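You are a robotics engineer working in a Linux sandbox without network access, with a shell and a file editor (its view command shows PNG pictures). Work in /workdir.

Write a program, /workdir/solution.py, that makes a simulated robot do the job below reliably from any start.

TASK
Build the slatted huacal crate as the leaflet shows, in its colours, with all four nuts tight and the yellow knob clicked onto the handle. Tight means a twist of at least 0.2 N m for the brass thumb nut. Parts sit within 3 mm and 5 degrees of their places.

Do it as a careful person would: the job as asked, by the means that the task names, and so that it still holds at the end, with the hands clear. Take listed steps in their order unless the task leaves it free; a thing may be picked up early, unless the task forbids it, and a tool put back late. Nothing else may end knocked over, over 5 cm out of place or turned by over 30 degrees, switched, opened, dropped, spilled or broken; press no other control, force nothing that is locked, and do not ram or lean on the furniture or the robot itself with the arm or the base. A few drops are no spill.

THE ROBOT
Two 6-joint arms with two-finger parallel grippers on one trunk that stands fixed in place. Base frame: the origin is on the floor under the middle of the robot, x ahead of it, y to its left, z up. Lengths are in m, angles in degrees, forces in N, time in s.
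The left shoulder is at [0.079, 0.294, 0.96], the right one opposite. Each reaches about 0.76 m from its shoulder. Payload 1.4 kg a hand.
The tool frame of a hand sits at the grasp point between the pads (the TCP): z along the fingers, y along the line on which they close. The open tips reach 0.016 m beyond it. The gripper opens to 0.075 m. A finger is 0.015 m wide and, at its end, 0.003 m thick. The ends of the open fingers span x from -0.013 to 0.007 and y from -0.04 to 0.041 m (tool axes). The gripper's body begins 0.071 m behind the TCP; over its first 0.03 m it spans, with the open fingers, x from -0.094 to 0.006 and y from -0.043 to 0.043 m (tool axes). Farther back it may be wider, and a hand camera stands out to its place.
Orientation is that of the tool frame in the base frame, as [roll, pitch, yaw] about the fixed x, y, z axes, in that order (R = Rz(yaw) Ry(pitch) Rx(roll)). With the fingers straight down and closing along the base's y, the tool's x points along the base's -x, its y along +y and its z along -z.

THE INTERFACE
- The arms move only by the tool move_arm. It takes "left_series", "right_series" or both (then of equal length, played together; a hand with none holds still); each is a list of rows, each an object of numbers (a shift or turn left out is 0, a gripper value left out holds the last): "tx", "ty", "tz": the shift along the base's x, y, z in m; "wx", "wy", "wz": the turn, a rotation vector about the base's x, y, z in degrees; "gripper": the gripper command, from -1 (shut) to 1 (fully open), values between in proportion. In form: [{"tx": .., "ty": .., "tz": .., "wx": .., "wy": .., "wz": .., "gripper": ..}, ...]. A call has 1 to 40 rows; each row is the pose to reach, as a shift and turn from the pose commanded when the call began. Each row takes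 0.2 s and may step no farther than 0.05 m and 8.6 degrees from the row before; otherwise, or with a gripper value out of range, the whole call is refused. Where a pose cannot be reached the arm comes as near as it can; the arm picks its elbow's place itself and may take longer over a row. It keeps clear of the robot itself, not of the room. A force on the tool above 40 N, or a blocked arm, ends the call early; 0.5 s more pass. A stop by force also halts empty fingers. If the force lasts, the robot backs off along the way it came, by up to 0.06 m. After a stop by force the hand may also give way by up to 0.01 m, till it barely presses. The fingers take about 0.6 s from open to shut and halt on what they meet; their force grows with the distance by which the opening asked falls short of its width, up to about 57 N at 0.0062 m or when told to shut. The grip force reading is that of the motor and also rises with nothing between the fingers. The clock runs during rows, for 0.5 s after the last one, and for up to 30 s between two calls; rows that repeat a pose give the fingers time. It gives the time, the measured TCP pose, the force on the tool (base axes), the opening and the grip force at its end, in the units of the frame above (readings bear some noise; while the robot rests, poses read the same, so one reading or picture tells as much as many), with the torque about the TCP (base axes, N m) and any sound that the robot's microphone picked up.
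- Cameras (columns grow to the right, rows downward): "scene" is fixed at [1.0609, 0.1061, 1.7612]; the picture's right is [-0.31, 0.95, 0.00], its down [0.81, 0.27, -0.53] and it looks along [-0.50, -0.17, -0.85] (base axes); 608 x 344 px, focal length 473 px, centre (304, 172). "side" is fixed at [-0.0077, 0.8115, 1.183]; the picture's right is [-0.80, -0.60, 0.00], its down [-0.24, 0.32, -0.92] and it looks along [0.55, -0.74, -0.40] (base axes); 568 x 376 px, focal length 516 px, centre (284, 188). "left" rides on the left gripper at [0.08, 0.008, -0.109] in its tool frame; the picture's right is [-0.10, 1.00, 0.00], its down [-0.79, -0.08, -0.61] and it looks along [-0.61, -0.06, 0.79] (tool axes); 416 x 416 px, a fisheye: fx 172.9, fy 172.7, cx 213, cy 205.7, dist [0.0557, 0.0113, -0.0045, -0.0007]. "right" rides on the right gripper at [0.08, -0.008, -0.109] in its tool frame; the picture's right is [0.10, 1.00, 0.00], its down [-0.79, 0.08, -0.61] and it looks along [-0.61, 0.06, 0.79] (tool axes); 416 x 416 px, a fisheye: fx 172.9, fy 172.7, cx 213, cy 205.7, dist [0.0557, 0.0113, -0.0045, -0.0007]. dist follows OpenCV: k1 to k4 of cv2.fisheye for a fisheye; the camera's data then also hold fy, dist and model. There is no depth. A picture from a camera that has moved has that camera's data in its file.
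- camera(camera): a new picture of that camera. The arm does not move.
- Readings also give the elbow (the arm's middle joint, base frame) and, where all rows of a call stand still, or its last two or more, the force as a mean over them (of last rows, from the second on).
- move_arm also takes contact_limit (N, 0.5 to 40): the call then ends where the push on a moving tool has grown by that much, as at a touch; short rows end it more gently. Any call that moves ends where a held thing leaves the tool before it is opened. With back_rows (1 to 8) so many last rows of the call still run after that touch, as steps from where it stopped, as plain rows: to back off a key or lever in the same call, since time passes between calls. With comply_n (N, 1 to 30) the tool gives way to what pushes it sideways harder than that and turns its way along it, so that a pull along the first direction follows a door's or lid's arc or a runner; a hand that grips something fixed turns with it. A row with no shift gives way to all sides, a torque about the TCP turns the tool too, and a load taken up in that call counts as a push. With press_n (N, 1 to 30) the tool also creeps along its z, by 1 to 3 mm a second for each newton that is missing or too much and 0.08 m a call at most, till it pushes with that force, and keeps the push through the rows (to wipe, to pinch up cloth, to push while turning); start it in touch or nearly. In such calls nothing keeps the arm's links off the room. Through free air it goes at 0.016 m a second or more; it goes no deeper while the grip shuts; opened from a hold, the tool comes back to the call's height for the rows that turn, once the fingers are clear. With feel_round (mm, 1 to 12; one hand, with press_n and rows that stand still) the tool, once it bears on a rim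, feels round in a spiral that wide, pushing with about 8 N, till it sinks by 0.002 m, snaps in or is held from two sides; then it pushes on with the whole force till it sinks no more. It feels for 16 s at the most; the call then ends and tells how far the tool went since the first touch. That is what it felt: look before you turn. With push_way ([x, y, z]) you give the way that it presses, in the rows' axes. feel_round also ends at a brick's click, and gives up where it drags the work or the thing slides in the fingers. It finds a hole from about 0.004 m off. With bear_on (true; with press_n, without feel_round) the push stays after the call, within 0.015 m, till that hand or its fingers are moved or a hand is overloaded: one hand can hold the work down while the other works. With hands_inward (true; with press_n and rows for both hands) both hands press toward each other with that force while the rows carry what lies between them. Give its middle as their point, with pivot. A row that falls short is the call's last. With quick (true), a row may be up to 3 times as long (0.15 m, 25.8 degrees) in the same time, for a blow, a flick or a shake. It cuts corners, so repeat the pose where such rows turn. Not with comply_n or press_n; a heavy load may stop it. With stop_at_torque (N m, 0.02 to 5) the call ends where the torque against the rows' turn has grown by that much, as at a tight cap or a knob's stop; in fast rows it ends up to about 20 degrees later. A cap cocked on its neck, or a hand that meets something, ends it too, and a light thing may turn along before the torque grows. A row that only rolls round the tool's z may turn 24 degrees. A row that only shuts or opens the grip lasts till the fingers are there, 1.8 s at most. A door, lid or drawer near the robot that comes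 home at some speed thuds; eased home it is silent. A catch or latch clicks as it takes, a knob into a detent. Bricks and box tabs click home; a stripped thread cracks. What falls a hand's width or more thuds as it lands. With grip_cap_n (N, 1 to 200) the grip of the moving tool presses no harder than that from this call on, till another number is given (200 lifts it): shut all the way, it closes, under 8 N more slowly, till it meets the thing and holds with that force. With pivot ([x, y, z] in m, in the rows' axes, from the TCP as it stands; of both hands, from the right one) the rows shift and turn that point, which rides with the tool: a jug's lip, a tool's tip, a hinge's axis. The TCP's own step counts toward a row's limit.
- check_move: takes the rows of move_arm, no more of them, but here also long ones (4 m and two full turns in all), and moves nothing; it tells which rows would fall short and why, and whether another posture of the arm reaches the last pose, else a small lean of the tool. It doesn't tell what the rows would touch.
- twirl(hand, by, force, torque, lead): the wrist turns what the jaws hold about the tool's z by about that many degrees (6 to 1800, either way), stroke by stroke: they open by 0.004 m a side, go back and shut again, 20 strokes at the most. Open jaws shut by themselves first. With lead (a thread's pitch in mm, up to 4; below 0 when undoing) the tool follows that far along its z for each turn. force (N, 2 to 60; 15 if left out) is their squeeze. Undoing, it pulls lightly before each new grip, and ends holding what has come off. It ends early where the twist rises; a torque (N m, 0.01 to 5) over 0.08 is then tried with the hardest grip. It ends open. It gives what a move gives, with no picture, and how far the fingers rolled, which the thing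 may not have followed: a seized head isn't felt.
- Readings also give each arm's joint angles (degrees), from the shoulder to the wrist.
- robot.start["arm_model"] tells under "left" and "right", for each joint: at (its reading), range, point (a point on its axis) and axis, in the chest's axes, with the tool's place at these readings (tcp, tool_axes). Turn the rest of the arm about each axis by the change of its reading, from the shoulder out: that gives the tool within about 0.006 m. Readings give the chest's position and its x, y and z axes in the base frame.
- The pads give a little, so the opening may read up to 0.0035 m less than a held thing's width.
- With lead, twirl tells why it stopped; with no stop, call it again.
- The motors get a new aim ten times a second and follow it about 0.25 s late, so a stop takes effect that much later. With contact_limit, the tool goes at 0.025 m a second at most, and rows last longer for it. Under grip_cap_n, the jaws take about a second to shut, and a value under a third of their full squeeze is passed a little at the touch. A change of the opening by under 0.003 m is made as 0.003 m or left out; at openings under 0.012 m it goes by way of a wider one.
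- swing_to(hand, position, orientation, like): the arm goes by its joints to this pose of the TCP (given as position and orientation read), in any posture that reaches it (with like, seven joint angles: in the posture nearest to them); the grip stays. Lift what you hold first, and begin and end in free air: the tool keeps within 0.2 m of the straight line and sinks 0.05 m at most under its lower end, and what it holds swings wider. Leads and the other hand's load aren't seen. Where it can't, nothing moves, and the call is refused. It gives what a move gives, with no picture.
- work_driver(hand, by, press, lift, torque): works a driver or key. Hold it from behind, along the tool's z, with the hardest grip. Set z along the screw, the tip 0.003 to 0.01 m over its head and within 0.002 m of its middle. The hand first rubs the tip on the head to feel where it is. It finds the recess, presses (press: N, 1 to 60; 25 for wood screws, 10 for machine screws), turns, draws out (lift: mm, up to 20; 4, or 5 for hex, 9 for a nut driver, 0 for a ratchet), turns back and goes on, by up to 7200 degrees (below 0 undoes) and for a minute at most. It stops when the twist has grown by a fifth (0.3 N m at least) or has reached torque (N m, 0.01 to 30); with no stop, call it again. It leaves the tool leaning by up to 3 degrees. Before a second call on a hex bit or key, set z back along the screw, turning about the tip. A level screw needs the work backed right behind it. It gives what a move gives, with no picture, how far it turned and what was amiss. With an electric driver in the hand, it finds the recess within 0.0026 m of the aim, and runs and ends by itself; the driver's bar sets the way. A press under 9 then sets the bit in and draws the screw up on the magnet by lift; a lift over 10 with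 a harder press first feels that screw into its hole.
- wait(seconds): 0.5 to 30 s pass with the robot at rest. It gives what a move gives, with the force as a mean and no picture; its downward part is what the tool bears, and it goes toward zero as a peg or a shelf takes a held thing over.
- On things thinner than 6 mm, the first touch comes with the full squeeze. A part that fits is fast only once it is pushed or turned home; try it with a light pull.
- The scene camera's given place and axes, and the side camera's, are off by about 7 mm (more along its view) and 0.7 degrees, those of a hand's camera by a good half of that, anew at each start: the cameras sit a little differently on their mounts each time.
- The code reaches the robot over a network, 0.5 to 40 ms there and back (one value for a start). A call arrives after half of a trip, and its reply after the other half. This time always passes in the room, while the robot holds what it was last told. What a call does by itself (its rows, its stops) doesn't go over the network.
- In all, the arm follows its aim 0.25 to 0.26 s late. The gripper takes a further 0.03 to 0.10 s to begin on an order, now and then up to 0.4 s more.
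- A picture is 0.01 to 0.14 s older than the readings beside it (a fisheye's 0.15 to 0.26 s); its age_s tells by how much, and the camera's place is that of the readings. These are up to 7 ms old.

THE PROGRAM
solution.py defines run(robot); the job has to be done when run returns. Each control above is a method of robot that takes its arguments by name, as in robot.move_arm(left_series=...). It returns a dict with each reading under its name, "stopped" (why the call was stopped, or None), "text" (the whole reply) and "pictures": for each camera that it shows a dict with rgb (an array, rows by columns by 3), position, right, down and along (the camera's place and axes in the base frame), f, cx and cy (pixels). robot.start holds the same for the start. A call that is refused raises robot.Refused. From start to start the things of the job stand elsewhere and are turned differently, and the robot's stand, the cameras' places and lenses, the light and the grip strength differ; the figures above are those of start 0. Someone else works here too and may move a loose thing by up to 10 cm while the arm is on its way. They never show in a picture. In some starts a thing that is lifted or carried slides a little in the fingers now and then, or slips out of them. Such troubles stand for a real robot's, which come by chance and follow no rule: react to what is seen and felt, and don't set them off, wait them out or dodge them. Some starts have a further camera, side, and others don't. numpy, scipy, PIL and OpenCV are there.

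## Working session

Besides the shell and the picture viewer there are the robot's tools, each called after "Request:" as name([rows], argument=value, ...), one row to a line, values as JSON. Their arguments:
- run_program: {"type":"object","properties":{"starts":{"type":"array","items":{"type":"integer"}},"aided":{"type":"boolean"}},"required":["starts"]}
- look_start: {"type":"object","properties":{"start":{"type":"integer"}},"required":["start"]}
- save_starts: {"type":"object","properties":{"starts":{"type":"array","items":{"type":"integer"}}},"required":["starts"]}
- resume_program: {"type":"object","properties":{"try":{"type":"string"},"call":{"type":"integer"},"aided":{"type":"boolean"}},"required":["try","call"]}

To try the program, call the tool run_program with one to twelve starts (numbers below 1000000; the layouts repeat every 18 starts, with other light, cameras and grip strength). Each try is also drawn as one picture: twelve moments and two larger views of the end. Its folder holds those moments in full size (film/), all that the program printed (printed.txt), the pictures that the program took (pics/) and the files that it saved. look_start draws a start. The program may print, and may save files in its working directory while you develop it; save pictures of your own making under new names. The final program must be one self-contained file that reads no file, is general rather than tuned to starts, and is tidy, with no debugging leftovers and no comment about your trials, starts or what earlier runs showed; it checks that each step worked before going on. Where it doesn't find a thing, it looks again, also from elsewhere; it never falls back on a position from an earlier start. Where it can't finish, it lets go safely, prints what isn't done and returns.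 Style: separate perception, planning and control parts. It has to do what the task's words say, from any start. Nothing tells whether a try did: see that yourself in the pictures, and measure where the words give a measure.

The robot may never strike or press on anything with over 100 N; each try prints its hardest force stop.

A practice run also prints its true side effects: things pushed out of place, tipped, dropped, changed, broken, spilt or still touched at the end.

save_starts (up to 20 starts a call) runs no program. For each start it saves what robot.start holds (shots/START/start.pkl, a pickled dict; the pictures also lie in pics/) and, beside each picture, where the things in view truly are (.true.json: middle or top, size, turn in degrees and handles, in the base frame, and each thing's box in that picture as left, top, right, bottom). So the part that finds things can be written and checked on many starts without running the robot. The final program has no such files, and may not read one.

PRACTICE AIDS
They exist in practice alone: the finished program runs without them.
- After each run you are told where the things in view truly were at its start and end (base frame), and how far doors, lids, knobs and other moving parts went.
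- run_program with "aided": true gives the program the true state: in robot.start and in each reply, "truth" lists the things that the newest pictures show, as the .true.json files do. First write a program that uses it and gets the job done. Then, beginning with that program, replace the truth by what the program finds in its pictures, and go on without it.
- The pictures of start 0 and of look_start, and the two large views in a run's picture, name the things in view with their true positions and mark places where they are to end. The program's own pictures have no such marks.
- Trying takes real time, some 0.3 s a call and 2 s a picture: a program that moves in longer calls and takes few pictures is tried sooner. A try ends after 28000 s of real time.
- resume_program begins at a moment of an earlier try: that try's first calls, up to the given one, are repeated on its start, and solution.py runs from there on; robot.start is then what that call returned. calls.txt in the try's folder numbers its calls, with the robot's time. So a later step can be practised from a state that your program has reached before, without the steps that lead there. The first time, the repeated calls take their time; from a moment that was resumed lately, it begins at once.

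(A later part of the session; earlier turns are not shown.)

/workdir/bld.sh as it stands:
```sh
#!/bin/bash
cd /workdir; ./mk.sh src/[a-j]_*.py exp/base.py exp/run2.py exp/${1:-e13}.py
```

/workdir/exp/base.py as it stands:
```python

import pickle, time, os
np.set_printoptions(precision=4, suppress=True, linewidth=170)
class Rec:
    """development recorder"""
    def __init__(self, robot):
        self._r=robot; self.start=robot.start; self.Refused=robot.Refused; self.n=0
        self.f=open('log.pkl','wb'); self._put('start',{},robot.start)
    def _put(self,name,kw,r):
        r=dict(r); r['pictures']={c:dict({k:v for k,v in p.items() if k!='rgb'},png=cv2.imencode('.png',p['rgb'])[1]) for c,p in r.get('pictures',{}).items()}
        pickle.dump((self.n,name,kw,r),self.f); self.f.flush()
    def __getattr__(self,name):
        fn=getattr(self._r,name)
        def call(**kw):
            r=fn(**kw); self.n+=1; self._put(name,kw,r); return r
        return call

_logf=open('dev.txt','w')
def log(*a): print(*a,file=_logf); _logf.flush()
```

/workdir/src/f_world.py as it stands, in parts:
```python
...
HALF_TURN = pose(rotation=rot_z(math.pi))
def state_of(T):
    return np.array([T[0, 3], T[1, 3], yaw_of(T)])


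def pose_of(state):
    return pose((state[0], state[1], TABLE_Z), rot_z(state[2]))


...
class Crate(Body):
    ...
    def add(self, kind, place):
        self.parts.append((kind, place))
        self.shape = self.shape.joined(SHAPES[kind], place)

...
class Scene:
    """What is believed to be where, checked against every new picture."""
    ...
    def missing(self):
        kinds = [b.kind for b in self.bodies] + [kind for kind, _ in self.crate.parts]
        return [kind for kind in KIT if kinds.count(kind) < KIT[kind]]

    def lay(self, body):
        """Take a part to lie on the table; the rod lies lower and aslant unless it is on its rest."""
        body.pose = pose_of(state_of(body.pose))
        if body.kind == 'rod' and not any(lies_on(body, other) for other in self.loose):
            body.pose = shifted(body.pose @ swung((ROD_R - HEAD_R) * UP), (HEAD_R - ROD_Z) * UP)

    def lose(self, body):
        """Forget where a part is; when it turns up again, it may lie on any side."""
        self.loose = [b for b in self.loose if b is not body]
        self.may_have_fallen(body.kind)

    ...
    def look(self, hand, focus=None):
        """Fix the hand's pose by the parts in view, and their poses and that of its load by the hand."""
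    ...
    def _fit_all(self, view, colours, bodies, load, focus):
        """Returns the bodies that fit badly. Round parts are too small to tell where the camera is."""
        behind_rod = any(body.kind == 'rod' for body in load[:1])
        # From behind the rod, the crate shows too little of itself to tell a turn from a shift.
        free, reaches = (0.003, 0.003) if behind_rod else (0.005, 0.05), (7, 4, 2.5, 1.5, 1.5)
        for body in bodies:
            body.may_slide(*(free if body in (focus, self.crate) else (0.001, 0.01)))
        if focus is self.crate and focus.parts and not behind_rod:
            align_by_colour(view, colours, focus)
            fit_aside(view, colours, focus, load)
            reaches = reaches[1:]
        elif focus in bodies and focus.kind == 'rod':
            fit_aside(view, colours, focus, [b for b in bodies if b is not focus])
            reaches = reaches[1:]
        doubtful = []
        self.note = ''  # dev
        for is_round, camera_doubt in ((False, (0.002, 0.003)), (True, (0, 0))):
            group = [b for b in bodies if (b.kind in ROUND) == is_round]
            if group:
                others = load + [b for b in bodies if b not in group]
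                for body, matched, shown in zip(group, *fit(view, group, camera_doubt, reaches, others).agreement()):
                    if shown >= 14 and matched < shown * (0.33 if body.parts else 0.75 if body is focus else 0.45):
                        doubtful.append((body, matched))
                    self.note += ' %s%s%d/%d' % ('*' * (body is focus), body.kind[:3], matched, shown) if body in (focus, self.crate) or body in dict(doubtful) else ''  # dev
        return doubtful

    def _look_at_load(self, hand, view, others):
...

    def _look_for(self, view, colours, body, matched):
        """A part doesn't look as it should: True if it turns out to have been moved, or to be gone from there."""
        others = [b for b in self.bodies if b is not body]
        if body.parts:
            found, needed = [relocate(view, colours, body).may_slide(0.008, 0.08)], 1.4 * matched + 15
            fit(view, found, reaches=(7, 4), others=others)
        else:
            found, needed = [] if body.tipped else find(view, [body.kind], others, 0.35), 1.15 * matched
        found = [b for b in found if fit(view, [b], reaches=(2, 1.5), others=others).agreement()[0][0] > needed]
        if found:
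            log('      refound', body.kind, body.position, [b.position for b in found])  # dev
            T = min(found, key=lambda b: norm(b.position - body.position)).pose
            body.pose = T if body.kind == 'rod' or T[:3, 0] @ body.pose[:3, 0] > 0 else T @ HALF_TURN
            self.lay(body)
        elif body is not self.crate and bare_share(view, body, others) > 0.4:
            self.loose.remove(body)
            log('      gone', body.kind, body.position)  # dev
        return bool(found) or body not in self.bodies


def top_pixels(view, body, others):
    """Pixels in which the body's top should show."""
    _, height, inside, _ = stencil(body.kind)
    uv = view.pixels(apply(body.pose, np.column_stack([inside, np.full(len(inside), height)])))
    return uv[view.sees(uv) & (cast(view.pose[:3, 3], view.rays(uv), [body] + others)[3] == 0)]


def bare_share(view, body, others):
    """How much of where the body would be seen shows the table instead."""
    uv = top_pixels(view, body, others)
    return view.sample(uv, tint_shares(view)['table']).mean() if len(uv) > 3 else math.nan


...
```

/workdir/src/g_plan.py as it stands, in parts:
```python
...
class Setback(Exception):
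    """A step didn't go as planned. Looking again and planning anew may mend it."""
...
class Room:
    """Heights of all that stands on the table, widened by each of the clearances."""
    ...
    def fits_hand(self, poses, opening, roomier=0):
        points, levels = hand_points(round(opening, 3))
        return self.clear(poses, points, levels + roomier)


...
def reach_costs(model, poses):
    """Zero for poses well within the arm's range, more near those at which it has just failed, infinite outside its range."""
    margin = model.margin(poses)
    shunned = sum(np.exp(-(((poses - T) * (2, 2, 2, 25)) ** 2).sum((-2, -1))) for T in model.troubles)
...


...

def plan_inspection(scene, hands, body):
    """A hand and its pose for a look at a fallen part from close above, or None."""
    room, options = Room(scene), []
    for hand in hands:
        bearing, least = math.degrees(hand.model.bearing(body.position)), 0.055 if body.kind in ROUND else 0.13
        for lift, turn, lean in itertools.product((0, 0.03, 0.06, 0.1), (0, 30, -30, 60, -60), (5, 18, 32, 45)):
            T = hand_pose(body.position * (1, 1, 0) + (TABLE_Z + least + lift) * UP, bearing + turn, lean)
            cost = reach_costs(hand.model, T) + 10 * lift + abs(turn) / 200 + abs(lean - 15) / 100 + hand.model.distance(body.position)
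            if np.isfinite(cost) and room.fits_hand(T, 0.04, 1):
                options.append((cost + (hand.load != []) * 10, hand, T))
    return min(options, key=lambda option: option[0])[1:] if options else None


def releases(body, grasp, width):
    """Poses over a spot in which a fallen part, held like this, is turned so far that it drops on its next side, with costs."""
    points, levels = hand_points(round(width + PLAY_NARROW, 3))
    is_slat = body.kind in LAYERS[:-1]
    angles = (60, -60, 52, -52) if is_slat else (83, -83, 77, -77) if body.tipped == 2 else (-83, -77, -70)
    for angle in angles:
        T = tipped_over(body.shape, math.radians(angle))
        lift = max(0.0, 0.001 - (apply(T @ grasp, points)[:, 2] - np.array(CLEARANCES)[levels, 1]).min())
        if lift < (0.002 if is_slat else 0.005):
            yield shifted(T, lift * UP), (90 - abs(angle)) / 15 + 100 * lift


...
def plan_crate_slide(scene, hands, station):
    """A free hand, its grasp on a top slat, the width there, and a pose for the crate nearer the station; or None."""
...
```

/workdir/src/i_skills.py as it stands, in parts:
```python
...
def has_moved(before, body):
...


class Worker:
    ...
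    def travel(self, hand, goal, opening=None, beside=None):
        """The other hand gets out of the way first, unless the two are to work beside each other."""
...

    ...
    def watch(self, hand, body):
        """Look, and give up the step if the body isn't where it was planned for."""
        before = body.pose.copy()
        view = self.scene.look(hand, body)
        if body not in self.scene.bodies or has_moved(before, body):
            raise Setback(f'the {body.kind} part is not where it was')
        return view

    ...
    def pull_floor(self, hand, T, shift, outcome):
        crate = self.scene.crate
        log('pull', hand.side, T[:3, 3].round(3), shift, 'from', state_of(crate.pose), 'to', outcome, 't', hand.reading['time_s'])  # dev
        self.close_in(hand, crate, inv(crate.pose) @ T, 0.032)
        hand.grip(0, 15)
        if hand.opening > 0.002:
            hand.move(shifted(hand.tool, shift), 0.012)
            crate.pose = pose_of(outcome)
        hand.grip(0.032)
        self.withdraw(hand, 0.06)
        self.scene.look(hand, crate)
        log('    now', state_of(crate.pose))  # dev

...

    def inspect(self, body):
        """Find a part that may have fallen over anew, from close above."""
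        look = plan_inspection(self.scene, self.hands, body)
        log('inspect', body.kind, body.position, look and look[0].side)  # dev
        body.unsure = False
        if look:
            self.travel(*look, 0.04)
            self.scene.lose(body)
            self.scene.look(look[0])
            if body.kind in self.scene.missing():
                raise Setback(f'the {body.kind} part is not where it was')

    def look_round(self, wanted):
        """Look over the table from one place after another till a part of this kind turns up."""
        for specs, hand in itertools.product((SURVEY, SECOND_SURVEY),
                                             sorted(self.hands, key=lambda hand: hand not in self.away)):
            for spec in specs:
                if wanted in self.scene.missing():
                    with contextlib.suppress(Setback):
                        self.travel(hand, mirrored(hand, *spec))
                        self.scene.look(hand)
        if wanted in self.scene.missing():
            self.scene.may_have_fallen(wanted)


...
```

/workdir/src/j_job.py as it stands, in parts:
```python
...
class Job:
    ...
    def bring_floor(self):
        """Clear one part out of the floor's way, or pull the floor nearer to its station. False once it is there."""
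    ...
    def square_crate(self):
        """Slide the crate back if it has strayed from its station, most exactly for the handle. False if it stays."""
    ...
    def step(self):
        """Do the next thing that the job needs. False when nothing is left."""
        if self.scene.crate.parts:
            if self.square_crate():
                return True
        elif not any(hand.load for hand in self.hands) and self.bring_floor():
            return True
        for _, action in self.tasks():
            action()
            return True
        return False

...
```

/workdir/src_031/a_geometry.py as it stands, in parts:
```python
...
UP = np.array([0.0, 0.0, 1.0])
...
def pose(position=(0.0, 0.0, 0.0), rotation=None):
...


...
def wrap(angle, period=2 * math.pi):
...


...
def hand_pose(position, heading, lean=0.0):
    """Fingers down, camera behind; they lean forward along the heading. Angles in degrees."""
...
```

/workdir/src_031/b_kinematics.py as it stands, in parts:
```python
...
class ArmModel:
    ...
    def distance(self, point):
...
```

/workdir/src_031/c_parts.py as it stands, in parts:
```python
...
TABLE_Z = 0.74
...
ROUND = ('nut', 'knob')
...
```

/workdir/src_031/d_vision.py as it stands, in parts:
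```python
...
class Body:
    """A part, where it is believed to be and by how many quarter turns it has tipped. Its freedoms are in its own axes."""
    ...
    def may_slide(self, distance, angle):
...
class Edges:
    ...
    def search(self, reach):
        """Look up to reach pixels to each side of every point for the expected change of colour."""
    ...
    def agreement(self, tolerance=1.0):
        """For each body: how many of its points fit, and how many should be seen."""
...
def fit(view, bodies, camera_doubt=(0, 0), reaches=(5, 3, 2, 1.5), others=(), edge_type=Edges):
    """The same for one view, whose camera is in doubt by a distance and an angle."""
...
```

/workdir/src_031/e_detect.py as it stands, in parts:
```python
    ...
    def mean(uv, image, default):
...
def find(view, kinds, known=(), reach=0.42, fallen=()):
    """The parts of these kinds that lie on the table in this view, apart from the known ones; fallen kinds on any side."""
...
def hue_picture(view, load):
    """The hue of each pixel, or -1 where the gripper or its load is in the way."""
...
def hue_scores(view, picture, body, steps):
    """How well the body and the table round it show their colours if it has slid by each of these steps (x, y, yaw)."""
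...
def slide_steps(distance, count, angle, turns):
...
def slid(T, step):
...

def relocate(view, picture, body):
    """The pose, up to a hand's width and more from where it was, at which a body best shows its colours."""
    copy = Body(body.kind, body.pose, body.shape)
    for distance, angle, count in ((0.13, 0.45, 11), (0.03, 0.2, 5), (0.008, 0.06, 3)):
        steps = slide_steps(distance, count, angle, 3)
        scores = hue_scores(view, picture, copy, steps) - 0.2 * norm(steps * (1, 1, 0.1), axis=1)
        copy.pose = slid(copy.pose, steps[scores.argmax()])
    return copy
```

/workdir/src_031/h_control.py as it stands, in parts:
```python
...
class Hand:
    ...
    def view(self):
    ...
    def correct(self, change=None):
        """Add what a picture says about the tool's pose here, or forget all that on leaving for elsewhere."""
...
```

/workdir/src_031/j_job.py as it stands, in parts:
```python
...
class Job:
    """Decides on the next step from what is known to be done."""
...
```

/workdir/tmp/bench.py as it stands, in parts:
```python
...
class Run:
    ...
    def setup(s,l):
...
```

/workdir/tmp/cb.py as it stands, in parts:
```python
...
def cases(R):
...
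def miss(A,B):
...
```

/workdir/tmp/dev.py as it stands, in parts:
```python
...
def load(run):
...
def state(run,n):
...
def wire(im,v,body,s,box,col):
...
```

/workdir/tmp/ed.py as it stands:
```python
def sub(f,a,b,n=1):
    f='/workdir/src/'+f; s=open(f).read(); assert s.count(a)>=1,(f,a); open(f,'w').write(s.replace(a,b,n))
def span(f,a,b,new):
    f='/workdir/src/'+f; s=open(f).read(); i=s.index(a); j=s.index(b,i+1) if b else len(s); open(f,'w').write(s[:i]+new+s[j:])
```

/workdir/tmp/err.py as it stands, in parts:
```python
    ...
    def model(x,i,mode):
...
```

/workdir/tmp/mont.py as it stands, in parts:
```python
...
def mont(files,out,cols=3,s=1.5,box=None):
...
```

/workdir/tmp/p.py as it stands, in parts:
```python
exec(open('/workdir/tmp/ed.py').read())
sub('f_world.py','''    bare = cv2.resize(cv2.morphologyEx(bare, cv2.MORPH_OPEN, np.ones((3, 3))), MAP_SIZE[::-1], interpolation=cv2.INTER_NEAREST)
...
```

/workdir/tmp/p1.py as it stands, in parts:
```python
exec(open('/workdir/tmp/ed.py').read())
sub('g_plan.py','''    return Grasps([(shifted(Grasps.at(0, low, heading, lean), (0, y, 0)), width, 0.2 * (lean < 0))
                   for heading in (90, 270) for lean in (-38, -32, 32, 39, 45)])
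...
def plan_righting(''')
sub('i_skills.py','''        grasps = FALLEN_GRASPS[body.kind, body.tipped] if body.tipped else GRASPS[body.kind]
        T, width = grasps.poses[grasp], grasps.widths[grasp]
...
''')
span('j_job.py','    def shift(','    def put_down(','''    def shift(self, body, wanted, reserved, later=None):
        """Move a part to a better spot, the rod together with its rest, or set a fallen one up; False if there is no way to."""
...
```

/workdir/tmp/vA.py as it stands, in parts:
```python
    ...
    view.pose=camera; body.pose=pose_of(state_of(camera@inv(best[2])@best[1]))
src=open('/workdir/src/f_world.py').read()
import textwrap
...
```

```bash
cd /workdir && cat > tmp/ci.py <<'E'
"""intruder stress: ci.py variant part nparts every"""
import sys
exec(open('/workdir/tmp/cb.py').read())
if sys.argv[1]!='-': exec(open(sys.argv[1]).read())
part,nparts=int(sys.argv[2]),int(sys.argv[3]); every=int(sys.argv[4])
Scene.missing=lambda s:[]; Scene._look_at_load=lambda *a:None
res=[]
for s in (54,56,57,59,60,61,62,65,70,71)[part::nparts]:
    run=f'030_start{s}'; R=Run(run); C=[c for c in cases(R) if c['first'] and (c['later'] and miss(c['own'],c['ref'])<2.5)]
    for c in C[s%every::every]:
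        l=c['l']; rng=np.random.default_rng(l['n']+s)
        sc,h,f=R.setup(l); true=l['after'][1].copy(); h.correct(); T0=h.tool
        h.correct(pose(l['after'][0][:3,3]-T0[:3,3]))
        a=rng.uniform(0,2*np.pi); d=np.r_[rng.uniform(.03,.1)*np.array([np.cos(a),np.sin(a)]),rng.uniform(-.8,.8)]
        sc.crate.pose=pose_of(state_of(true)+d); b=sc.crate.pose.copy()
        t=time.process_time(); sc.look(h,sc.crate); t=time.process_time()-t
        e=state_of(sc.crate.pose)-state_of(true); e[2]=wrap(e[2],np.pi)
        res.append((s,l['n'],len(l['parts']),(d*(1e3,1e3,57.3)).round(),(e*(1e3,1e3,57.3)).round(),t,has_moved(b,sc.crate),l['bodies'][l['load'][0][0]][0] if l['load'] else '-'))
pickle.dump(res,open(f'/workdir/tmp/cs_{part}.pkl','wb'))
E
cat > tmp/ci.sh <<'E'
#!/bin/bash
cd /workdir; python3 tmp/ci.py $1 0 2 $2 & python3 tmp/ci.py $1 1 2 $2; wait
python3 - <<'P'
import pickle,numpy as np
r=sum((pickle.load(open(f'/workdir/tmp/cs_{p}.pkl','rb')) for p in (0,1)),[])
bad=[x for x in r if np.hypot(*x[4][:2])>12 or abs(x[4][2])>4]
print(len(r),'bad',len(bad),'unnoticed',sum(not x[6] for x in bad),'t %.2f'%np.mean([x[5] for x in r]))
for x in bad[:30]: print(x[0],x[1],x[2],x[3],x[4],x[6],x[7])
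P
E
chmod +x tmp/ci.sh; time tmp/ci.sh - 3
```

```text
88 bad 6 unnoticed 1 t 2.83
54 257 1 [41. 56. 13.] [28. 17.  0.] True short
57 200 1 [ -2. -89.   5.] [  0. -49.   0.] True short
57 582 13 [ 76. -47. -25.] [ 93. -76. -26.] True blue
70 947 17 [ 76. -43.  43.] [ 68. -51.  46.] False -
59 1405 19 [-9. 40. 37.] [22.  5. 34.] True knob
65 1370 18 [-71.  11.  10.] [-124.   10.    0.] True -
real	3m30.421s
user	6m11.229s
sys	0m8.047s
```

```bash
cd /workdir && python3 - <<'E'
import re,glob,numpy as np
rows=[]
for f in glob.glob('runs/031_*/dev.txt'):
    for l in open(f):
        m=re.search(r'look (\d+).*?(\*?)flo(\d+)/(\d+)',l)
        if m and int(m[4])>=14: rows.append((int(m[3])/int(m[4]),f[5:16],int(m[1]),m[2],int(m[3]),int(m[4])))
foc=sorted(r for r in rows if r[3]); print(len(foc),np.percentile([r[0] for r in foc],[0,.1,1,5,50])); print(foc[:12])
non=sorted(r for r in rows if not r[3] and r[5]>100); print(len(non),np.percentile([r[0] for r in non],[0,.1,1,5,50])); print(non[:12])
E
grep -B8 -A6 "floor part is not" runs/031_start73/dev.txt runs/031_start76/dev.txt runs/031_start82/dev.txt runs/031_start85/dev.txt | cut -d- -f2- | cut -c1-150; cat tmp/cb.py
```

```text
2331 [0.12342569 0.21308188 0.26706575 0.3445455  0.52156057]
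[(0.12342569269521411, '031_start76', 168, '*', 49, 397), (0.21109607577807848, '031_start86', 1410, '*', 156, 739), (0.21282401091405184, '031_start86', 1424, '*', 156, 733), (0.21360544217687075, '031_start86', 1417, '*', 157, 735), (0.2190721649484536, '031_start86', 1374, '*', 170, 776), (0.22115384615384615, '031_start86', 1432, '*', 161, 728), (0.22178988326848248, '031_start86', 1401, '*', 171, 771), (0.23704663212435234, '031_start86', 1367, '*', 183, 772), (0.23890339425587467, '031_start86', 1392, '*', 183, 766), (0.24582869855394884, '031_start85', 1132, '*', 221, 899), (0.24721603563474387, '031_start72', 1113, '*', 222, 898), (0.24740932642487046, '031_start86', 1383, '*', 191, 772)]
303 [0.11111111 0.11456948 0.1565934  0.27486106 0.57943925]
[(0.1111111111111111, '031_start82', 856, '', 35, 315), (0.12256267409470752, '031_start78', 1508, '', 44, 359), (0.12734082397003746, '031_start78', 1506, '', 68, 534), (0.15636363636363637, '031_start82', 1350, '', 86, 550), (0.1678520625889047, '031_start82', 1347, '', 118, 703), (0.1717171717171717, '031_start82', 859, '', 34, 198), (0.17913385826771652, '031_start81', 1340, '', 91, 508), (0.18352601156069365, '031_start81', 1337, '', 127, 692), (0.20952380952380953, '031_start86', 1041, '', 22, 105), (0.21518987341772153, '031_start72', 1346, '', 34, 158), (0.24806201550387597, '031_start86', 1230, '', 64, 258), (0.2565947242206235, '031_start81', 1328, '', 107, 417)]
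    look 991 [ 0.2 -0.3  0. ] 0.11  *flo341/797
      load 0.57 [ 0.4 -0.   0. ] [ 0.  0. -0.]
    peck [0. 0.] [ 0.4 -0.3 -3.7] [ 0.4  0.2 -1. ]
    turned [-1.5  4.7  7.3] [-6.1  3.2  0.9] [-0.17 -0.08  0.04]
== step call 998 cpu 85 t 1577.3
run down right [-0.095 -0.062  0.114]
      refound floor [0.3853 0.0467 0.74  ] [array([0.4299, 0.0531, 0.74  ])]
    look 1002 [ 0.1 -0.3 -0.1] 0.13  *flo476/1079
runs/031_start73/dev.txt:SETBACK 1002 the floor part is not where it was
== step call 1002 cpu 88 t 1590.2
run down right [-0.095 -0.062  0.114]
    look 1004 [-0.   0.1 -0.3] 0.13  *flo496/1109
    look 1006 [0.1 0.  0.1] 0.13  *flo480/1116
    look 1012 [-0.   0.4 -0. ] 0.16  *flo511/1069
    stroke 216 w 0.026 [ 1.7 -0.2  0.4] [0.02 0.01 0.01]  [429.8  54.2  60. ] 1615.3 
-
    peck [-0.7 -1.1] [ 0.1 -1.2 -0.1] [1.5 0.4 3.4]
    peck [0.7 1.1] [ 2.6 -0.5 -0.2] [0.3 0.6 2. ]
    peck [2.6 0. ] [ 3.2  0.4 -5. ] [ 1.3 -0.5  1.4]
    turned [-1.8  1.7  6.9] [-2.4 -5.1 -1.3] [0.12 0.11 0.03]
== step call 1285 cpu 115 t 1961.3
run down left [ 0.095 -0.062  0.114]
      refound floor [0.3626 0.0391 0.74  ] [array([0.3261, 0.0783, 0.74  ])]
    look 1289 [ 0.2 -0.2 -0.1] 0.15  *flo376/898
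runs/031_start76/dev.txt:SETBACK 1289 the floor part is not where it was
== step call 1290 cpu 118 t 1974.3
run down left [ 0.095 -0.062  0.114]
    look 1292 [ 0.1 -0.4  0.4] 0.11  *flo391/888
    look 1294 [ 0.1 -0.2 -0.1] 0.14  *flo337/863
    look 1302 [-0.  -0.3  0.3] 0.07  *flo324/813
    stroke 216 w 0.0243 [1.2 0.  0. ] [ 0.03 -0.01  0.07]  [328.2  75.5  55.1] 1996.3 
-
pick left nut [0.284 0.252 0.74 ] grasp 0.0 18.0 True t 1098.2
    look 856 [ 0.4 -0.6 -0.3] 0.03  flo35/315 *nut43/55
    look 859 [ 0.2 -1.6  0.5] 0.03  flo34/198 *nut40/55
    at [-0.1 -0.2  0.7]
    width 0.0241 0.026
nut left [ 0.095 -0.062  0.114] 52 t 1342.4
    look 868 [ 0.  -0.2  0.3] 0.19  *flo373/690
      load 0.86 [-0.4 -0.1  0. ] [ 0.  0. -0.]
runs/031_start82/dev.txt:SETBACK 868 the floor part is not where it was
== step call 868 cpu 78 t 1346.4
nut left [ 0.095 -0.062  0.114] 52 t 1346.4
    look 870 [-0.  -0.2  0.2] 0.25  *flo376/704
      load 0.86 [0.1 0.  0. ] [ 0. -0. -0.]
    over [2.3 1.4 7. ]
    look 872 [ 0.1 -0.3  0.1] 0.21  *flo355/706
-
    look 1018 [-0.9  0.9  1.1] 0.07  flo53/142 *nut39/55
    look 1020 [ 0.   0.8 -0. ] 0.03  flo13/42 *nut32/54
    at [-1.  -0.3 -0.8]
    width 0.0258 0.026
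nut left [-0.095 -0.062  0.114] 30 t 1591.4
    look 1031 [ 0.1 -0.1  0.5] 0.26  *flo275/500
      slipped from 0.50
      load 0.85 [-9.1 -0.1  4.1] [0. 0. 0.]
runs/031_start85/dev.txt:SETBACK 1031 the floor part is not where it was
== step call 1031 cpu 86 t 1597.0
nut left [-0.095 -0.062  0.114] 30 t 1597.0
    look 1033 [ 0.   0.3 -0.1] 0.21  *flo270/484
      load 0.69 [-0.3  0.   0. ] [ 0. -0.  0.]
    over [ 1.8  1.6 11.8]
    look 1036 [ 0.  -0.2  0. ] 0.2  *flo267/487
"""crate-look benchmark: cases with a reference crate-in-camera pose taken from later looks of the same stay"""
exec(open('/workdir/tmp/bench.py').read())
def raw(R,l):
    sc,h,f=R.setup(l); h.correct(); return h.tool
def cases(R):
    L=R.looks; out=[]
    raws=[raw(R,l) for l in L]
    for i,l in enumerate(L):
        if l['focus']!=0 or not l['parts'] or 'after' not in l: continue
        if any(l['bodies'][k][0]=='rod' for k,_ in l['load']): continue
        prev=L[i-1]; first=not(prev['side']==l['side'] and prev['focus']==0 and norm(raws[i][:3,3]-raws[i-1][:3,3])<0.06)
        j=i
        while j+1<len(L) and j<i+3 and L[j+1]['side']==l['side'] and L[j+1]['focus']==0 and 'after' in L[j+1] and norm(raws[j+1][:3,3]-raws[i][:3,3])<0.06 and len(L[j+1]['parts'])==len(l['parts']): j+=1
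        m=L[j]; drift=m['after'][0]@inv(raws[j])
        ref=inv(m['after'][1])@drift@raws[i]   # tool in crate
        own=inv(l['after'][1])@l['after'][0]
        out.append(dict(l=l,first=first,later=j-i,ref=ref,own=own))
    return out
def miss(A,B):
    d=A[:3,3]-B[:3,3]; return norm(d[:2])*1e3
if __name__=='__main__' and len(sys.argv)>1 and sys.argv[0].endswith('cb.py'):
  for run in sys.argv[1:]:
    R=Run(run); C=cases(R); pri=[]
    for c in C:
        l=c['l']; sc,h,f=R.setup(l); p=inv(sc.crate.pose)@h.tool
        if c['first']: pri.append(miss(p,c['ref']))
        if miss(c['own'],c['ref'])>3: print('  ',run,l['n'],l['chain'][1],c['first'],c['later'],'prior %.1f own %.1f'%(miss(p,c['ref']),miss(c['own'],c['ref'])))
    print(run,len(C),len(pri),'first prior miss',np.percentile(pri,[50,90,100]))
```

```bash
cd /workdir && python3 - <<'E'
exec(open('/workdir/tmp/ed.py').read())
span('e_detect.py','def relocate(','','''def relocate(view, picture, body):
    """A few copies of a body at those poses, up to a hand's width and more away, at which it best shows its colours."""
    steps = slide_steps(0.13, 11, 0.75, 5)
    scores = hue_scores(view, picture, body, steps) - 0.2 * norm(steps * (1, 1, 0.1), axis=1)
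    copies = []
    for _ in range(3):
        step = steps[scores.argmax()]
        scores[norm((steps - step) * (1, 1, 0.1), axis=1) < 0.035] = -np.inf
        copies.append(Body(body.kind, slid(body.pose, step), body.shape).may_slide(0.008, 0.08))
        for near in (slide_steps(0.018, 3, 0.13, 2), slide_steps(0.006, 2, 0.04, 2)):
            finer = hue_scores(view, picture, copies[-1], near) - 0.2 * norm(near * (1, 1, 0.1), axis=1)
            copies[-1].pose = slid(copies[-1].pose, near[finer.argmax()])
    return copies
''')
span('f_world.py','    def _look_for(','def top_pixels','''    def _look_for(self, view, colours, body, matched):
        """A part doesn't look as it should: True if it turns out to have been moved, or to be gone from there."""
        others, camera = [b for b in self.bodies if b is not body], view.pose.copy()

        def matches(candidate, reaches):
            view.pose = camera.copy()
            return fit(view, [candidate], reaches=reaches, others=others).agreement()[0][0]

        if body.parts:
            counts = {copy: matches(copy, (7, 4, 2, 1.5)) for copy in relocate(view, colours, body)}
            found = [copy for copy in counts if counts[copy] == max(counts.values()) > 1.4 * matched + 15]
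        else:
            found = [] if body.tipped else find(view, [body.kind], others, 0.35)
            found = [b for b in found if matches(b, (2, 1.5)) > 1.15 * matched]
        if found:
            log('      refound', body.kind, body.position, [b.position for b in found])  # dev
            T = min(found, key=lambda b: norm(b.position - body.position)).pose
            body.pose = T if body.kind == 'rod' or T[:3, 0] @ body.pose[:3, 0] > 0 else T @ HALF_TURN
            self.lay(body)
        elif body is not self.crate and bare_share(view, body, others) > 0.4:
            self.loose.remove(body)
            log('      gone', body.kind, body.position)  # dev
        return bool(found) or body not in self.bodies


''')
E
grep -n "^def fit\b" -A28 src/d_vision.py; grep -n "^def fit(" -A28 src/d_vision.py | head -5; grep -n "class Body" -A26 src/*.py | cut -d- -f3-
```

```text
300:def fit(view, bodies, camera_doubt=(0, 0), reaches=(5, 3, 2, 1.5), others=(), edge_type=Edges):
301-    """The same for one view, whose camera is in doubt by a distance and an angle."""
302-    return fit_views([view], [bodies], np.diag(np.repeat(camera_doubt, 3) ** 2.0), reaches, others, edge_type)[0]
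303-
304-
305-# --------------------------------------------------------------------------------------
306-# Perception: the hand in its own camera
307-# --------------------------------------------------------------------------------------
308-
309-# A finger's outline (mm, from its pad): down its back, round the tip, up its inner edge.
310-FINGER_OUTLINE = np.array([(7.9, 19.0, -44.9), (8.0, 11.0, -26.3), (7.8, 6.3, -14.4), (7.6, 2.8, 6.2), (7.7, 1.7, 11.2),
311-                           (6.3, 0.8, 14.0), (4.3, 0.3, 15.1), (-5.0, 0.1, 14.8), (-18.0, -0.1, -1.3),
312-                           (-55.9, 2.4, -44.2)]) / 1000
313-FINGER_ROOT = np.array([(-90, 2, -62), (8, 3, -66), (9, 23.5, -66), (9, 23.5, -56)]) / 1000
314-
315-
316-def fingers(points, opening):
317-    """The points of one finger, on both fingers."""
318-    return [(points + (0, opening / 2, 0)) * (1, side, 1) for side in (1, -1)]
319-
320-
321-class Silhouette(Edges):
322-    """An outline that nothing hides, dark on one side of its way and light on the other."""
323-
324-    def __init__(self, view, bodies, others=()):
325-        self.view, self.bodies = view, bodies
326-        edges = bodies[0].shape.edges
327-        self.local, self.tangent, self.kind = edges[:, :3], edges[:, 3:6], edges[:, 12].astype(int)
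328-        self.owner, self.weight = np.zeros(len(edges), int), np.ones(len(edges))
300:def fit(view, bodies, camera_doubt=(0, 0), reaches=(5, 3, 2, 1.5), others=(), edge_type=Edges):
301-    """The same for one view, whose camera is in doubt by a distance and an angle."""
302-    return fit_views([view], [bodies], np.diag(np.repeat(camera_doubt, 3) ** 2.0), reaches, others, edge_type)[0]
303-
304-
src/d_vision.py:83:class Body:
    """A part, where it is believed to be and by how many quarter turns it has tipped. Its freedoms are in its own axes."""

    def __init__(self, kind, T, shape=None, tipped=0):
        self.kind, self.pose, self.tipped = kind, T, tipped
        self.shape = shape or (FALLEN[kind, tipped] if tipped else SHAPES[kind])
        self.doubt, self.parts, self.unsure = np.zeros(6), [], False

    def may_slide(self, distance, angle):
        self.doubt = np.array([distance, distance, 0.0, 0.0, 0.0,
                               0.0 if self.kind in ROUND and self.tipped != 1 else angle])
        return self

    @property
    def position(self):
        return self.pose[:3, 3]


def cast(origin, rays, bodies):
    """What each ray meets first: distance, a number for the face, the colour expected, the body."""
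    n = len(rays)
    depth = (TABLE_Z - origin[2]) / np.minimum(rays[:, 2], -1e-3)
    face, owner = np.zeros(n, int), np.full(n, -1)
    colour = np.tile(np.array(COLOUR['table'], float), (n, 1))
    number = 0
    for index, body in enumerate(bodies):
        R, towards = body.pose[:3, :3], body.position - origin
```

```bash
cd /workdir && python3 - <<'E'
exec(open('/workdir/tmp/ed.py').read())
sub('f_world.py','''        others, camera = [b for b in self.bodies if b is not body], view.pose.copy()

        def matches(candidate, reaches):
            view.pose = camera.copy()
            return''','''        others = [b for b in self.bodies if b is not body]

        def matches(candidate, reaches):
            return''')
E
time tmp/ci.sh - 3
```

```text
88 bad 4 unnoticed 1 t 3.35
54 257 1 [41. 56. 13.] [28. 17.  0.] True short
57 200 1 [ -2. -89.   5.] [  0. -49.   0.] True short
70 947 17 [ 76. -43.  43.] [ 68. -51.  46.] False -
59 1405 19 [-9. 40. 37.] [22.  5. 34.] True knob
real	3m49.833s
user	6m46.406s
sys	0m7.082s
```

```bash
cd /workdir && cat > tmp/ci2.py <<'E'
exec(open('/workdir/tmp/cb.py').read())
Scene.missing=lambda s:[]; Scene._look_at_load=lambda *a:None
ims=[]
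for s,n in ((54,257),(57,200),(70,947),(59,1405)):
    R=Run(f'030_start{s}'); l=[l for l in R.looks if l['n']==n][0]; rng=np.random.default_rng(l['n']+s)
    sc,h,f=R.setup(l); true=l['after'][1].copy(); h.correct(); T0=h.tool
    h.correct(pose(l['after'][0][:3,3]-T0[:3,3]))
    a=rng.uniform(0,2*np.pi); d=np.r_[rng.uniform(.03,.1)*np.array([np.cos(a),np.sin(a)]),rng.uniform(-.8,.8)]
    sc.crate.pose=pose_of(state_of(true)+d)
    for k in range(2):
        v=sc.look(h,sc.crate); e=state_of(sc.crate.pose)-state_of(true); print(s,n,k,sc.note,(e*(1e3,1e3,57.3)).round(), hue_scores(v,hue_picture(v,[b for b,_ in h.load]),sc.crate,np.zeros((1,3))))
        if k==0:
            im=np.clip(v.rgb[...,::-1],0,255).astype(np.uint8).copy(); wire(im,v,sc.crate,1,np.zeros(2),(255,0,255)); ims.append(im)
    sc.crate.pose=true; print('true',hue_scores(v,hue_picture(v,[b for b,_ in h.load]),sc.crate,np.zeros((1,3))))
mont(ims,'/workdir/tmp/a.png',2,1.3)
E
python3 tmp/ci2.py
```

```text
54 257 0  *flo135/385 [28. 17.  0.] [0.67]
54 257 1  *flo341/408 [-1.  1.  0.] [0.863]
true [0.863]
57 200 0  *flo159/471 [  0. -49.   0.] [0.713]
57 200 1  *flo394/414 [ 0. -1.  0.] [0.935]
true [0.928]
70 947 0  *flo36/615 rod16/46 [ 68. -51.  46.] [0.36]
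70 947 1  *flo41/620 rod15/45 [ 70. -54.  47.] [0.345]
true [0.681]
59 1405 0  *flo78/1101 [22.  5. 34.] [0.386]
59 1405 1  *flo292/704 [ 1. -1.  0.] [0.858]
true [0.854]
```

```bash
cd /workdir && python3 - <<'E'
exec(open('/workdir/tmp/ed.py').read())
sub('f_world.py','''                        doubtful.append((body, matched))
''','''                        doubtful.append((body, matched))
                    if body is focus is self.crate:
                        body.unsure = matched < 0.15 * shown
''')
sub('i_skills.py',"if body not in self.scene.bodies or has_moved(before, body):","if body not in self.scene.bodies or body.unsure or has_moved(before, body):")
span('i_skills.py','    def inspect(self','    def look_round','''    def inspect(self, body):
        """Find a part anew from close above: the crate if it didn't show where it should, or a part that has fallen."""
        look = plan_inspection(self.scene, self.hands, body)
        log('inspect', body.kind, body.position, look and look[0].side)  # dev
        body.unsure = False
        if look:
            self.travel(*look, None if look[0].load else 0.04)
            if body is self.scene.crate:
                self.scene.look(look[0], body)
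                self.watch(look[0], body)
                return
            self.scene.lose(body)
            self.scene.look(look[0])
            if body.kind in self.scene.missing():
                raise Setback(f'the {body.kind} part is not where it was')

''')
span('g_plan.py','def plan_inspection(','def releases(','''def plan_inspection(scene, hands, body):
    """A hand and its pose for a look at a part from close above, or None."""
    room, options = Room(scene, [held for hand in hands for held, _ in hand.load]), []
    least = 0.055 if body.kind in ROUND else 0.22 if body is scene.crate else 0.13
    for hand in hands:
        bearing = math.degrees(hand.model.bearing(body.position))
        for lift, turn, lean in itertools.product((0, 0.03, 0.06, 0.1), (0, 30, -30, 60, -60), (5, 18, 32, 45)):
            T = hand_pose(body.position * (1, 1, 0) + (TABLE_Z + least + lift) * UP, bearing + turn, lean)
            cost = reach_costs(hand.model, T) + 10 * lift + abs(turn) / 200 + abs(lean - 15) / 100
            if np.isfinite(cost) and room.fits_hand(T, 0.04, 1):
                options.append((cost + hand.model.distance(body.position) + 10 * len(hand.load), hand, T))
    return min(options, key=lambda option: option[0])[1:] if options else None


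''')
sub('j_job.py','''        if self.scene.crate.parts:
            if self.square_crate():
                return True
        elif not any(hand.load for hand in self.hands) and self.bring_floor():
            return True
''','''        crate = self.scene.crate
        if crate.unsure:
            self.worker.inspect(crate)
            return True
        if self.square_crate() if crate.parts else not any(hand.load for hand in self.hands) and self.bring_floor():
            return True
''')
E
python3 tmp/lg.py 031_start76 155 185 | cut -c1-170; grep -n "unsure" src/*.py | cut -c1-170
```

```text
 look 155 [-0.6 -2.6 -2.1] 0.16 *flo291/361 
 look 158 [-0.1 0.3 -0.3] 0.05 *flo237/300 
 look 168 [-0.4 1.2 2.3] 0.18 *flo49/397 
 now [0.3911 0.0343 1.4959] 
== step call 168 cpu 19 t 220.1 
drag left red [0.335 0.178 0.769] [-0.0175 0.0359 0. ] from [0.4325 0.1738 0.0169] to [0.4117 0.1831 -0.2666] t 200.5 
 look 171 [0.3 0.3 -0. ] 0.2 flo297/354 whi4/22 *red116/116 
 look 173 [-0.7 -0.8 0.2] 0.21 flo279/338 *red95/98 
 refound red [0.4161 0.1866 0.74 ] [array([0.4337, 0.1848, 0.74 ])] 
 look 182 [0.2 0.1 1. ] 0.2 flo305/396 *red126/126 
 now [0.4337 0.1848 -0.1015] 
== step call 182 cpu 20 t 238.5 
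pull left [0.351 0.134 0.818] [-0.0177 0.0177 0. ] from [0.4032 0.0335 1.4696] to [0.3891 0.0531 1.5053] t 238.5 
 look 184 [-0.2 -0.5 -0.5] 0.03 *flo307/384 
src/d_vision.py:89:        self.doubt, self.parts, self.unsure = np.zeros(6), [], False
src/f_world.py:265:                body.unsure = body.kind in self.fallen and body.kind in ROUND and norm(body.position - expected[:3, 3]) > 0.23
src/f_world.py:266:                log('      found', body.kind, body.position, 'tipped', body.tipped, 'unsure', body.unsure)  # dev
src/f_world.py:295:                        body.unsure = matched < 0.15 * shown
src/i_skills.py:69:        if body not in self.scene.bodies or body.unsure or has_moved(before, body):
src/i_skills.py:101:            body.unsure = (body.kind, 1) in FALLEN
src/i_skills.py:494:        body.unsure = False
src/j_job.py:73:        if body.unsure:
src/j_job.py:174:        upright = [body for body in bodies if not (body.tipped or body.unsure)]
src/j_job.py:304:        if crate.unsure:
```

```bash
cd /workdir && cat > exp/e17.py <<'E'
MOST_SETBACKS=6; MAXCALLS=2400; RESUME=('031_start73',1002)
_step17=Job.step; DONE=set()
def step17(job):
    robot=job.hands[0].robot; crate=job.scene.crate; n=len(crate.parts)
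    if robot.start['time_s']<1:
        if n>=6: return False
        if n in (1,3,5) and n not in DONE and not any(h.load for h in job.hands):
            DONE.add(n); keep=job.station
            job.station=keep+{1:(0.05,0.0,0.45),3:(0.06,-0.02,-0.5),5:(0.05,0.03,0.5)}[n]
            try: log('EXP away', job.square_crate())
            finally: job.station=keep
            if n>1:
                crate.pose=pose_of(state_of(crate.pose)+(0.04*(n-4),0.03,-0.4)); crate.unsure=True
    return _step17(job)
Job.step=step17
E
./bld.sh e17; ls runs/031_start73/state_1002.pkl; cat > tmp/m3.py <<'E'
exec(open('/workdir/tmp/mock.py').read().split("if __name__")[0])
J=state('031_start73',1002); print(state_of(J.scene.crate.pose)); s=plan_crate_slide(J.scene,J.hands,J.station); print(s[0].side,s[1],s[2],state_of(s[3]))
for st in ((.37,.035),(.47,.035),(.3,.035),(.37,.135),(.37,-.06),(.6,0)):
    J.scene.crate.pose=pose_of((*st,1.2)); l=plan_inspection(J.scene,J.hands,J.scene.crate); print(st,l and (l[0].side,l[1][:3,3],l[1][:3,2]))
E
python3 tmp/m3.py; python3 tmp/mock.py 0 | cut -c1-600
```

```text
runs/031_start73/state_1002.pkl
[0.429 0.054 1.044]
right [[-0.951  0.     0.309 -0.098]
 [ 0.     1.    -0.     0.   ]
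 [-0.309  0.    -0.951  0.157]
 [ 0.     0.     0.     1.   ]] 0.034 [0.37  0.035 1.571]
(0.37, 0.035) ('left', array([0.37 , 0.035, 0.96 ]), array([ 0.235, -0.201, -0.951]))
(0.47, 0.035) ('left', array([0.47 , 0.035, 0.96 ]), array([ 0.445, -0.288, -0.848]))
(0.3, 0.035) ('left', array([0.3  , 0.035, 0.96 ]), array([ 0.207, -0.229, -0.951]))
(0.37, 0.135) ('left', array([0.37 , 0.135, 0.96 ]), array([ 0.273, -0.145, -0.951]))
(0.37, -0.06) ('right', array([ 0.37, -0.06,  0.96]), array([ 0.244,  0.189, -0.951]))
(0.6, 0) ('left', array([0.6 , 0.  , 0.96]), array([ 0.618, -0.343, -0.707]))
0 cpu 29 robot 1129 r:rest(70,18) >0.40,-0.60 l:nut(0,0) >0.40,0.30 l:red(-47,45) >0.38,0.46 PULLr16 PULLr16 PULLr4 ##############N53 RUNl N53 RUNr N52 RUNl l:nut(0,39) NUTl34 RUNr HOLDr TIGHl TIGHl HOLDl TIGHr TIGHr r:rod(-114,32) RODr HOLDl l:knob(0,32) >0.40,0.30 l:knob(0,30) KNOBl CRATEl(0.373,0.175,91|12) r:rest(-70,18) >0.41,-0.07
```

Request:
resume_program(try="031_start73", call=1002)

```text
start 73: the program ran to its end; ended at 2233 s after 428 calls; force stops 0; side effects: none; picture: runs/032_start73/film.png
truly, at the start (base frame, m): huacal floor middle [0.43, -0.036, 0.803], turned -88.0 degrees; short slat middle [0.547, -0.049, 0.747], turned 89.0 degrees; short slat middle [0.527, -0.292, 0.747], turned -6.0 degrees; red slat middle [0.596, 0.294, 0.747], turned -1.0 degrees; red slat middle [0.511, 0.118, 0.747], turned -179.0 degrees; short slat middle [0.515, -0.205, 0.747], turned -24.0 degrees; short slat middle [0.558, -0.47, 0.747], turned 23.0 degrees; white slat middle [0.241, -0.002, 0.747], turned 87.0 degrees; white slat middle [0.346, 0.318, 0.747], turned 7.0 degrees; short slat middle [0.303, -0.457, 0.747], turned -104.0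 degrees; short slat middle [0.542, -0.593, 0.747], turned 32.0 degrees; green slat middle [0.515, 0.412, 0.747], turned 4.0 degrees; green slat middle [0.413, 0.236, 0.747], turned -1.0 degrees; blue handle end middle [0.276, -0.273, 0.773], turned 146.0 degrees; blue handle end middle [0.381, -0.306, 0.773], turned -83.0 degrees; wooden handle rod middle [0.309, -0.051, 0.758], turned -180.0 degrees
truly, at the end (base frame, m): huacal floor middle [0.384, 0.177, 0.803], turned -96.0 degrees; short slat middle [0.373, 0.082, 0.819], turned -7.0 degrees; short slat middle [0.373, 0.083, 0.791], turned -6.0 degrees; red slat middle [0.322, 0.183, 0.777], turned -96.0 degrees; red slat middle [0.447, 0.169, 0.777], turned 84.0 degrees; short slat middle [0.375, 0.083, 0.763], turned -7.0 degrees; short slat middle [0.395, 0.271, 0.791], turned -7.0 degrees; white slat middle [0.445, 0.17, 0.805], turned 84.0 degrees; white slat middle [0.324, 0.183, 0.805], turned -96.0 degrees; short slat middle [0.394, 0.271, 0.763], turned -6.0 degrees; short slat middle [0.395, 0.272, 0.819], turned -6.0 degrees; green slat middle [0.447, 0.17, 0.833], turned -96.0 degrees; green slat middle [0.323, 0.183, 0.833], turned -96.0 degrees; blue handle end middle [0.395, 0.272, 0.873], turned 174.0 degrees; blue handle end middle [0.375, 0.083, 0.873], turned -6.0 degrees; wooden handle rod middle [0.384, 0.174, 0.889], turned 174.0 degrees
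left: []
calls 1429
```

Request:
run_program(starts=[13])

```text
start 13: the program ran to its end; ended at 734 s after 536 calls; force stops 0; side effects: none; picture: runs/033_start13/film.png
truly, at the start (base frame, m): huacal floor middle [0.52, -0.04, 0.803], turned -90.0 degrees; short slat middle [0.544, -0.184, 0.747], turned 3.0 degrees; short slat middle [0.489, -0.348, 0.747], turned -16.0 degrees; red slat middle [0.515, 0.274, 0.747], turned 0.0 degrees; red slat middle [0.568, 0.112, 0.747], turned 1.0 degrees; short slat middle [0.538, -0.429, 0.747], turned -179.0 degrees; short slat middle [0.519, -0.275, 0.747], turned 171.0 degrees; white slat middle [0.52, 0.167, 0.747], turned -3.0 degrees; white slat middle [0.582, 0.337, 0.747], turned 166.0 degrees; short slat middle [0.586, -0.553, 0.747], turned 164.0 degrees; short slat middle [0.523, -0.473, 0.747], turned 1.0 degrees; green slat middle [0.549, 0.477, 0.747], turned 144.0 degrees; green slat middle [0.418, 0.218, 0.747], turned -179.0 degrees; blue handle end middle [0.325, -0.402, 0.773], turned 76.0 degrees; blue handle end middle [0.311, -0.164, 0.773], turned 74.0 degrees; wooden handle rod middle [0.394, -0.133, 0.758], turned -172.0 degrees
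truly, at the end (base frame, m): huacal floor middle [0.379, 0.026, 0.803], turned -89.0 degrees; short slat middle [0.378, 0.122, 0.791], turned 0.0 degrees; short slat middle [0.379, -0.068, 0.791], turned 0.0 degrees; red slat middle [0.316, 0.025, 0.777], turned -89.0 degrees; red slat middle [0.441, 0.026, 0.777], turned -90.0 degrees; short slat middle [0.381, -0.069, 0.763], turned -179.0 degrees; short slat middle [0.378, 0.122, 0.763], turned -179.0 degrees; white slat middle [0.566, 0.134, 0.747], turned -90.0 degrees; white slat middle [0.582, 0.337, 0.747], turned 166.0 degrees; short slat middle [0.586, -0.553, 0.747], turned 164.0 degrees; short slat middle [0.523, -0.473, 0.747], turned 1.0 degrees; green slat middle [0.549, 0.477, 0.747], turned 144.0 degrees; green slat middle [0.418, 0.218, 0.747], turned -179.0 degrees; blue handle end middle [0.325, -0.402, 0.773], turned 76.0 degrees; blue handle end middle [0.302, -0.244, 0.773], turned 74.0 degrees; wooden handle rod middle [0.46, -0.23, 0.749], turned 86.0 degrees
Setback: the right arm was stopped: stopped in row 5 (right hand): the held thing left the tool; the commanded pose is now the measured one
Setback: the rod part is not where it was
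Setback: the rod part is not where it was
Setback: the right arm was stopped: stopped in row 4 (right hand): the held thing left the tool; the commanded pose is now the measured one
Not done: layer 4 of the slats, layer 5 of the slats, layer 6 of the slats, layer 7 of the slats, setting the nuts on, tightening the nuts, the handle rod, the knob, putting the rod's rest back.
calls 535
```

```bash
cd /workdir; grep -A9 "^crate\|^inspect" runs/032_start73/dev.txt | cut -c1-170 | head -60; echo ------; grep -A9 "^crate\|^inspect floor" runs/033_start13/dev.txt | grep -v "^--" | cut -c1-170 | head -110
```

```text
crate right [0.37   0.035  1.5708] from [0.4291 0.0545 1.0436] grasp [-0.0981  0.      0.1566] 0.034
    look 1004 [ 0.2 -0.6  0.2] 0.12  *flo462/1013
    look 1007 [-0.1  0.5 -0.5] 0.16  *flo417/887
    slid [0.3758 0.0453 1.5336] [ 0.5 -0.6  2.7] [-0.16  0.46  0.05]
      refound knob [ 0.2468 -0.1495  0.74  ] [array([ 0.243 , -0.1489,  0.74  ])]
    look 1019 [-0.   0.1 -0. ] 0.16  *flo500/1014
    now [0.3782 0.0405 1.5209]
== step call 1019 cpu 6 t 1612.6
run down right [-0.095 -0.062  0.114]
    look 1021 [-0.1 -1.1  0.6] 0.05  *flo420/1061
--
crate left [0.3761 0.1974 1.501 ] from [0.3761 0.0374 1.501 ] grasp [ 0.0031 -0.      0.1576] 0.012
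    look 1390 [ 0.2 -0.2 -0.5] 0.18  *flo620/1169
    look 1393 [ 0.1 -0.5  0.2] 0.18  *flo583/1116
    slid [0.3782 0.1814 1.492 ] [ 0.9 -0.9  2.2] [ 0.16  0.05 -0.01]
    look 1404 [ 0.4 -0.5  0.3] 0.3  *flo611/1204
    now [0.3798 0.1856 1.4916]
== step call 1404 cpu 64 t 2198.3
pick right rest [ 0.439 -0.399  0.74 ] grasp -0.07 18.0 t 2178.8
    look 1407 [-0.3 -0.1 -0.1] 0.09  *res102/134
    look 1410 [ 0.  -0.   0.3] 0.05  *res103/126
------
crate left [0.43   0.015  1.0708] from [0.3787 0.0269 1.6189] grasp [0.0081 0.062  0.0486] 0.022
    look 361 [-0.   2.   1.5] 0.21  *flo383/480
    look 363 [ 0.   0.7 -0.1] 0.32  *flo339/428
    slid [0.4249 0.0172 1.0855] [-1.2  0.9  0.6] [-0.1  -0.01  0.01]
    look 373 [0.3 0.2 1.5] 0.36  *flo354/456
    now [0.4258 0.0164 1.0945]
EXP away True
== step call 373 cpu 55 t 504.0
inspect floor [0.3858 0.0464 0.74  ] left
      aside 0.62 0.67 [  2. -13.]
      aside 0.67 0.74 [  3. -13.]
      refound floor [0.4171 0.0147 0.74  ] [array([0.4256, 0.0154, 0.74  ])]
    look 375 [-0.7 -2.6  0.7] 0.09  *flo555/610
    look 376 [ 0.5 -0.2 -0. ] 0.1  *flo547/609
== step call 376 cpu 58 t 507.1
crate left [0.37   0.035  1.5708] from [0.4262 0.0163 1.0919] grasp [0.0081 0.062  0.0486] 0.022
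    look 378 [0.5 0.2 1.6] 0.35  *flo369/492
    look 380 [ 0.4  0.6 -0.6] 0.4  *flo341/438
    slid [0.3742 0.0327 1.5648] [0.5 1.8 2.3] [-0.06  0.   -0.09]
    look 390 [ 0.3 -0.4  0.4] 0.13  *flo332/455
    now [0.3755 0.0339 1.5703]
== step call 390 cpu 59 t 525.0
pick left red [0.382 0.38  0.74 ] grasp -0.005 18.0 t 525.0
    look 393 [-1.6  0.7  1.5] 0.13  flo5/7 whi11/35 *red136/136
    look 395 [ 0.5 -0.2  0.8] 0.1  flo0/0 *red136/136
crate right [0.42   0.065  2.0708] from [0.3748 0.0316 1.5788] grasp [-0.095   0.0031  0.0626] 0.022
    look 466 [-0.3  0.8  0.2] 0.22  *flo554/655
    look 469 [1.3 0.1 0.2] 0.16  *flo477/609
    slid [0.4155 0.0609 2.0622] [-1.2 -0.7  1. ] [ 0.09 -0.05 -0.02]
    look 482 [-1.5 -0.7 -0.1] 0.23  *flo517/647
    now [0.4162 0.0605 2.0511]
EXP away True
== step call 482 cpu 68 t 653.5
inspect floor [0.4562 0.0905 0.74  ] left
      aside 0.58 0.66 [-0. 12.]
      aside 0.66 0.75 [ 0. 12.]
      aside 0.75 0.79 [-12.  -0.]
      refound floor [0.42   0.0623 0.74  ] [array([0.4164, 0.06  , 0.74  ])]
    look 485 [-0.4 -2.3 -0.8] 0.18  *flo487/612
    look 486 [-0.2 -0.5  0. ] 0.18  *flo485/611
== step call 486 cpu 70 t 661.1
crate right [0.37   0.035  1.5708] from [0.4163 0.06   2.0473] grasp [-0.095   0.0031  0.0626] 0.022
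    look 489 [ 0.3 -0.5  1.1] 0.13  *flo511/649
    look 491 [ 0.2  1.4 -0.1] 0.16  *flo462/614
    slid [0.3754 0.0331 1.5739] [0.7 0.9 3.8] [-0.09  0.26  0.01]
    look 504 [ 0.4 -0.2  0.1] 0.24  *flo515/641
    now [0.375  0.0329 1.58  ]
== step call 504 cpu 72 t 686.3
pick right short [ 0.543 -0.176  0.74 ] grasp 0.014 32.0 t 686.3
    look 506 [ 1.3 -0.8  0.6] 0.16  flo10/15 *sho108/110
    look 508 [0.6 0.4 0.3] 0.18  flo0/0 *sho108/110
```

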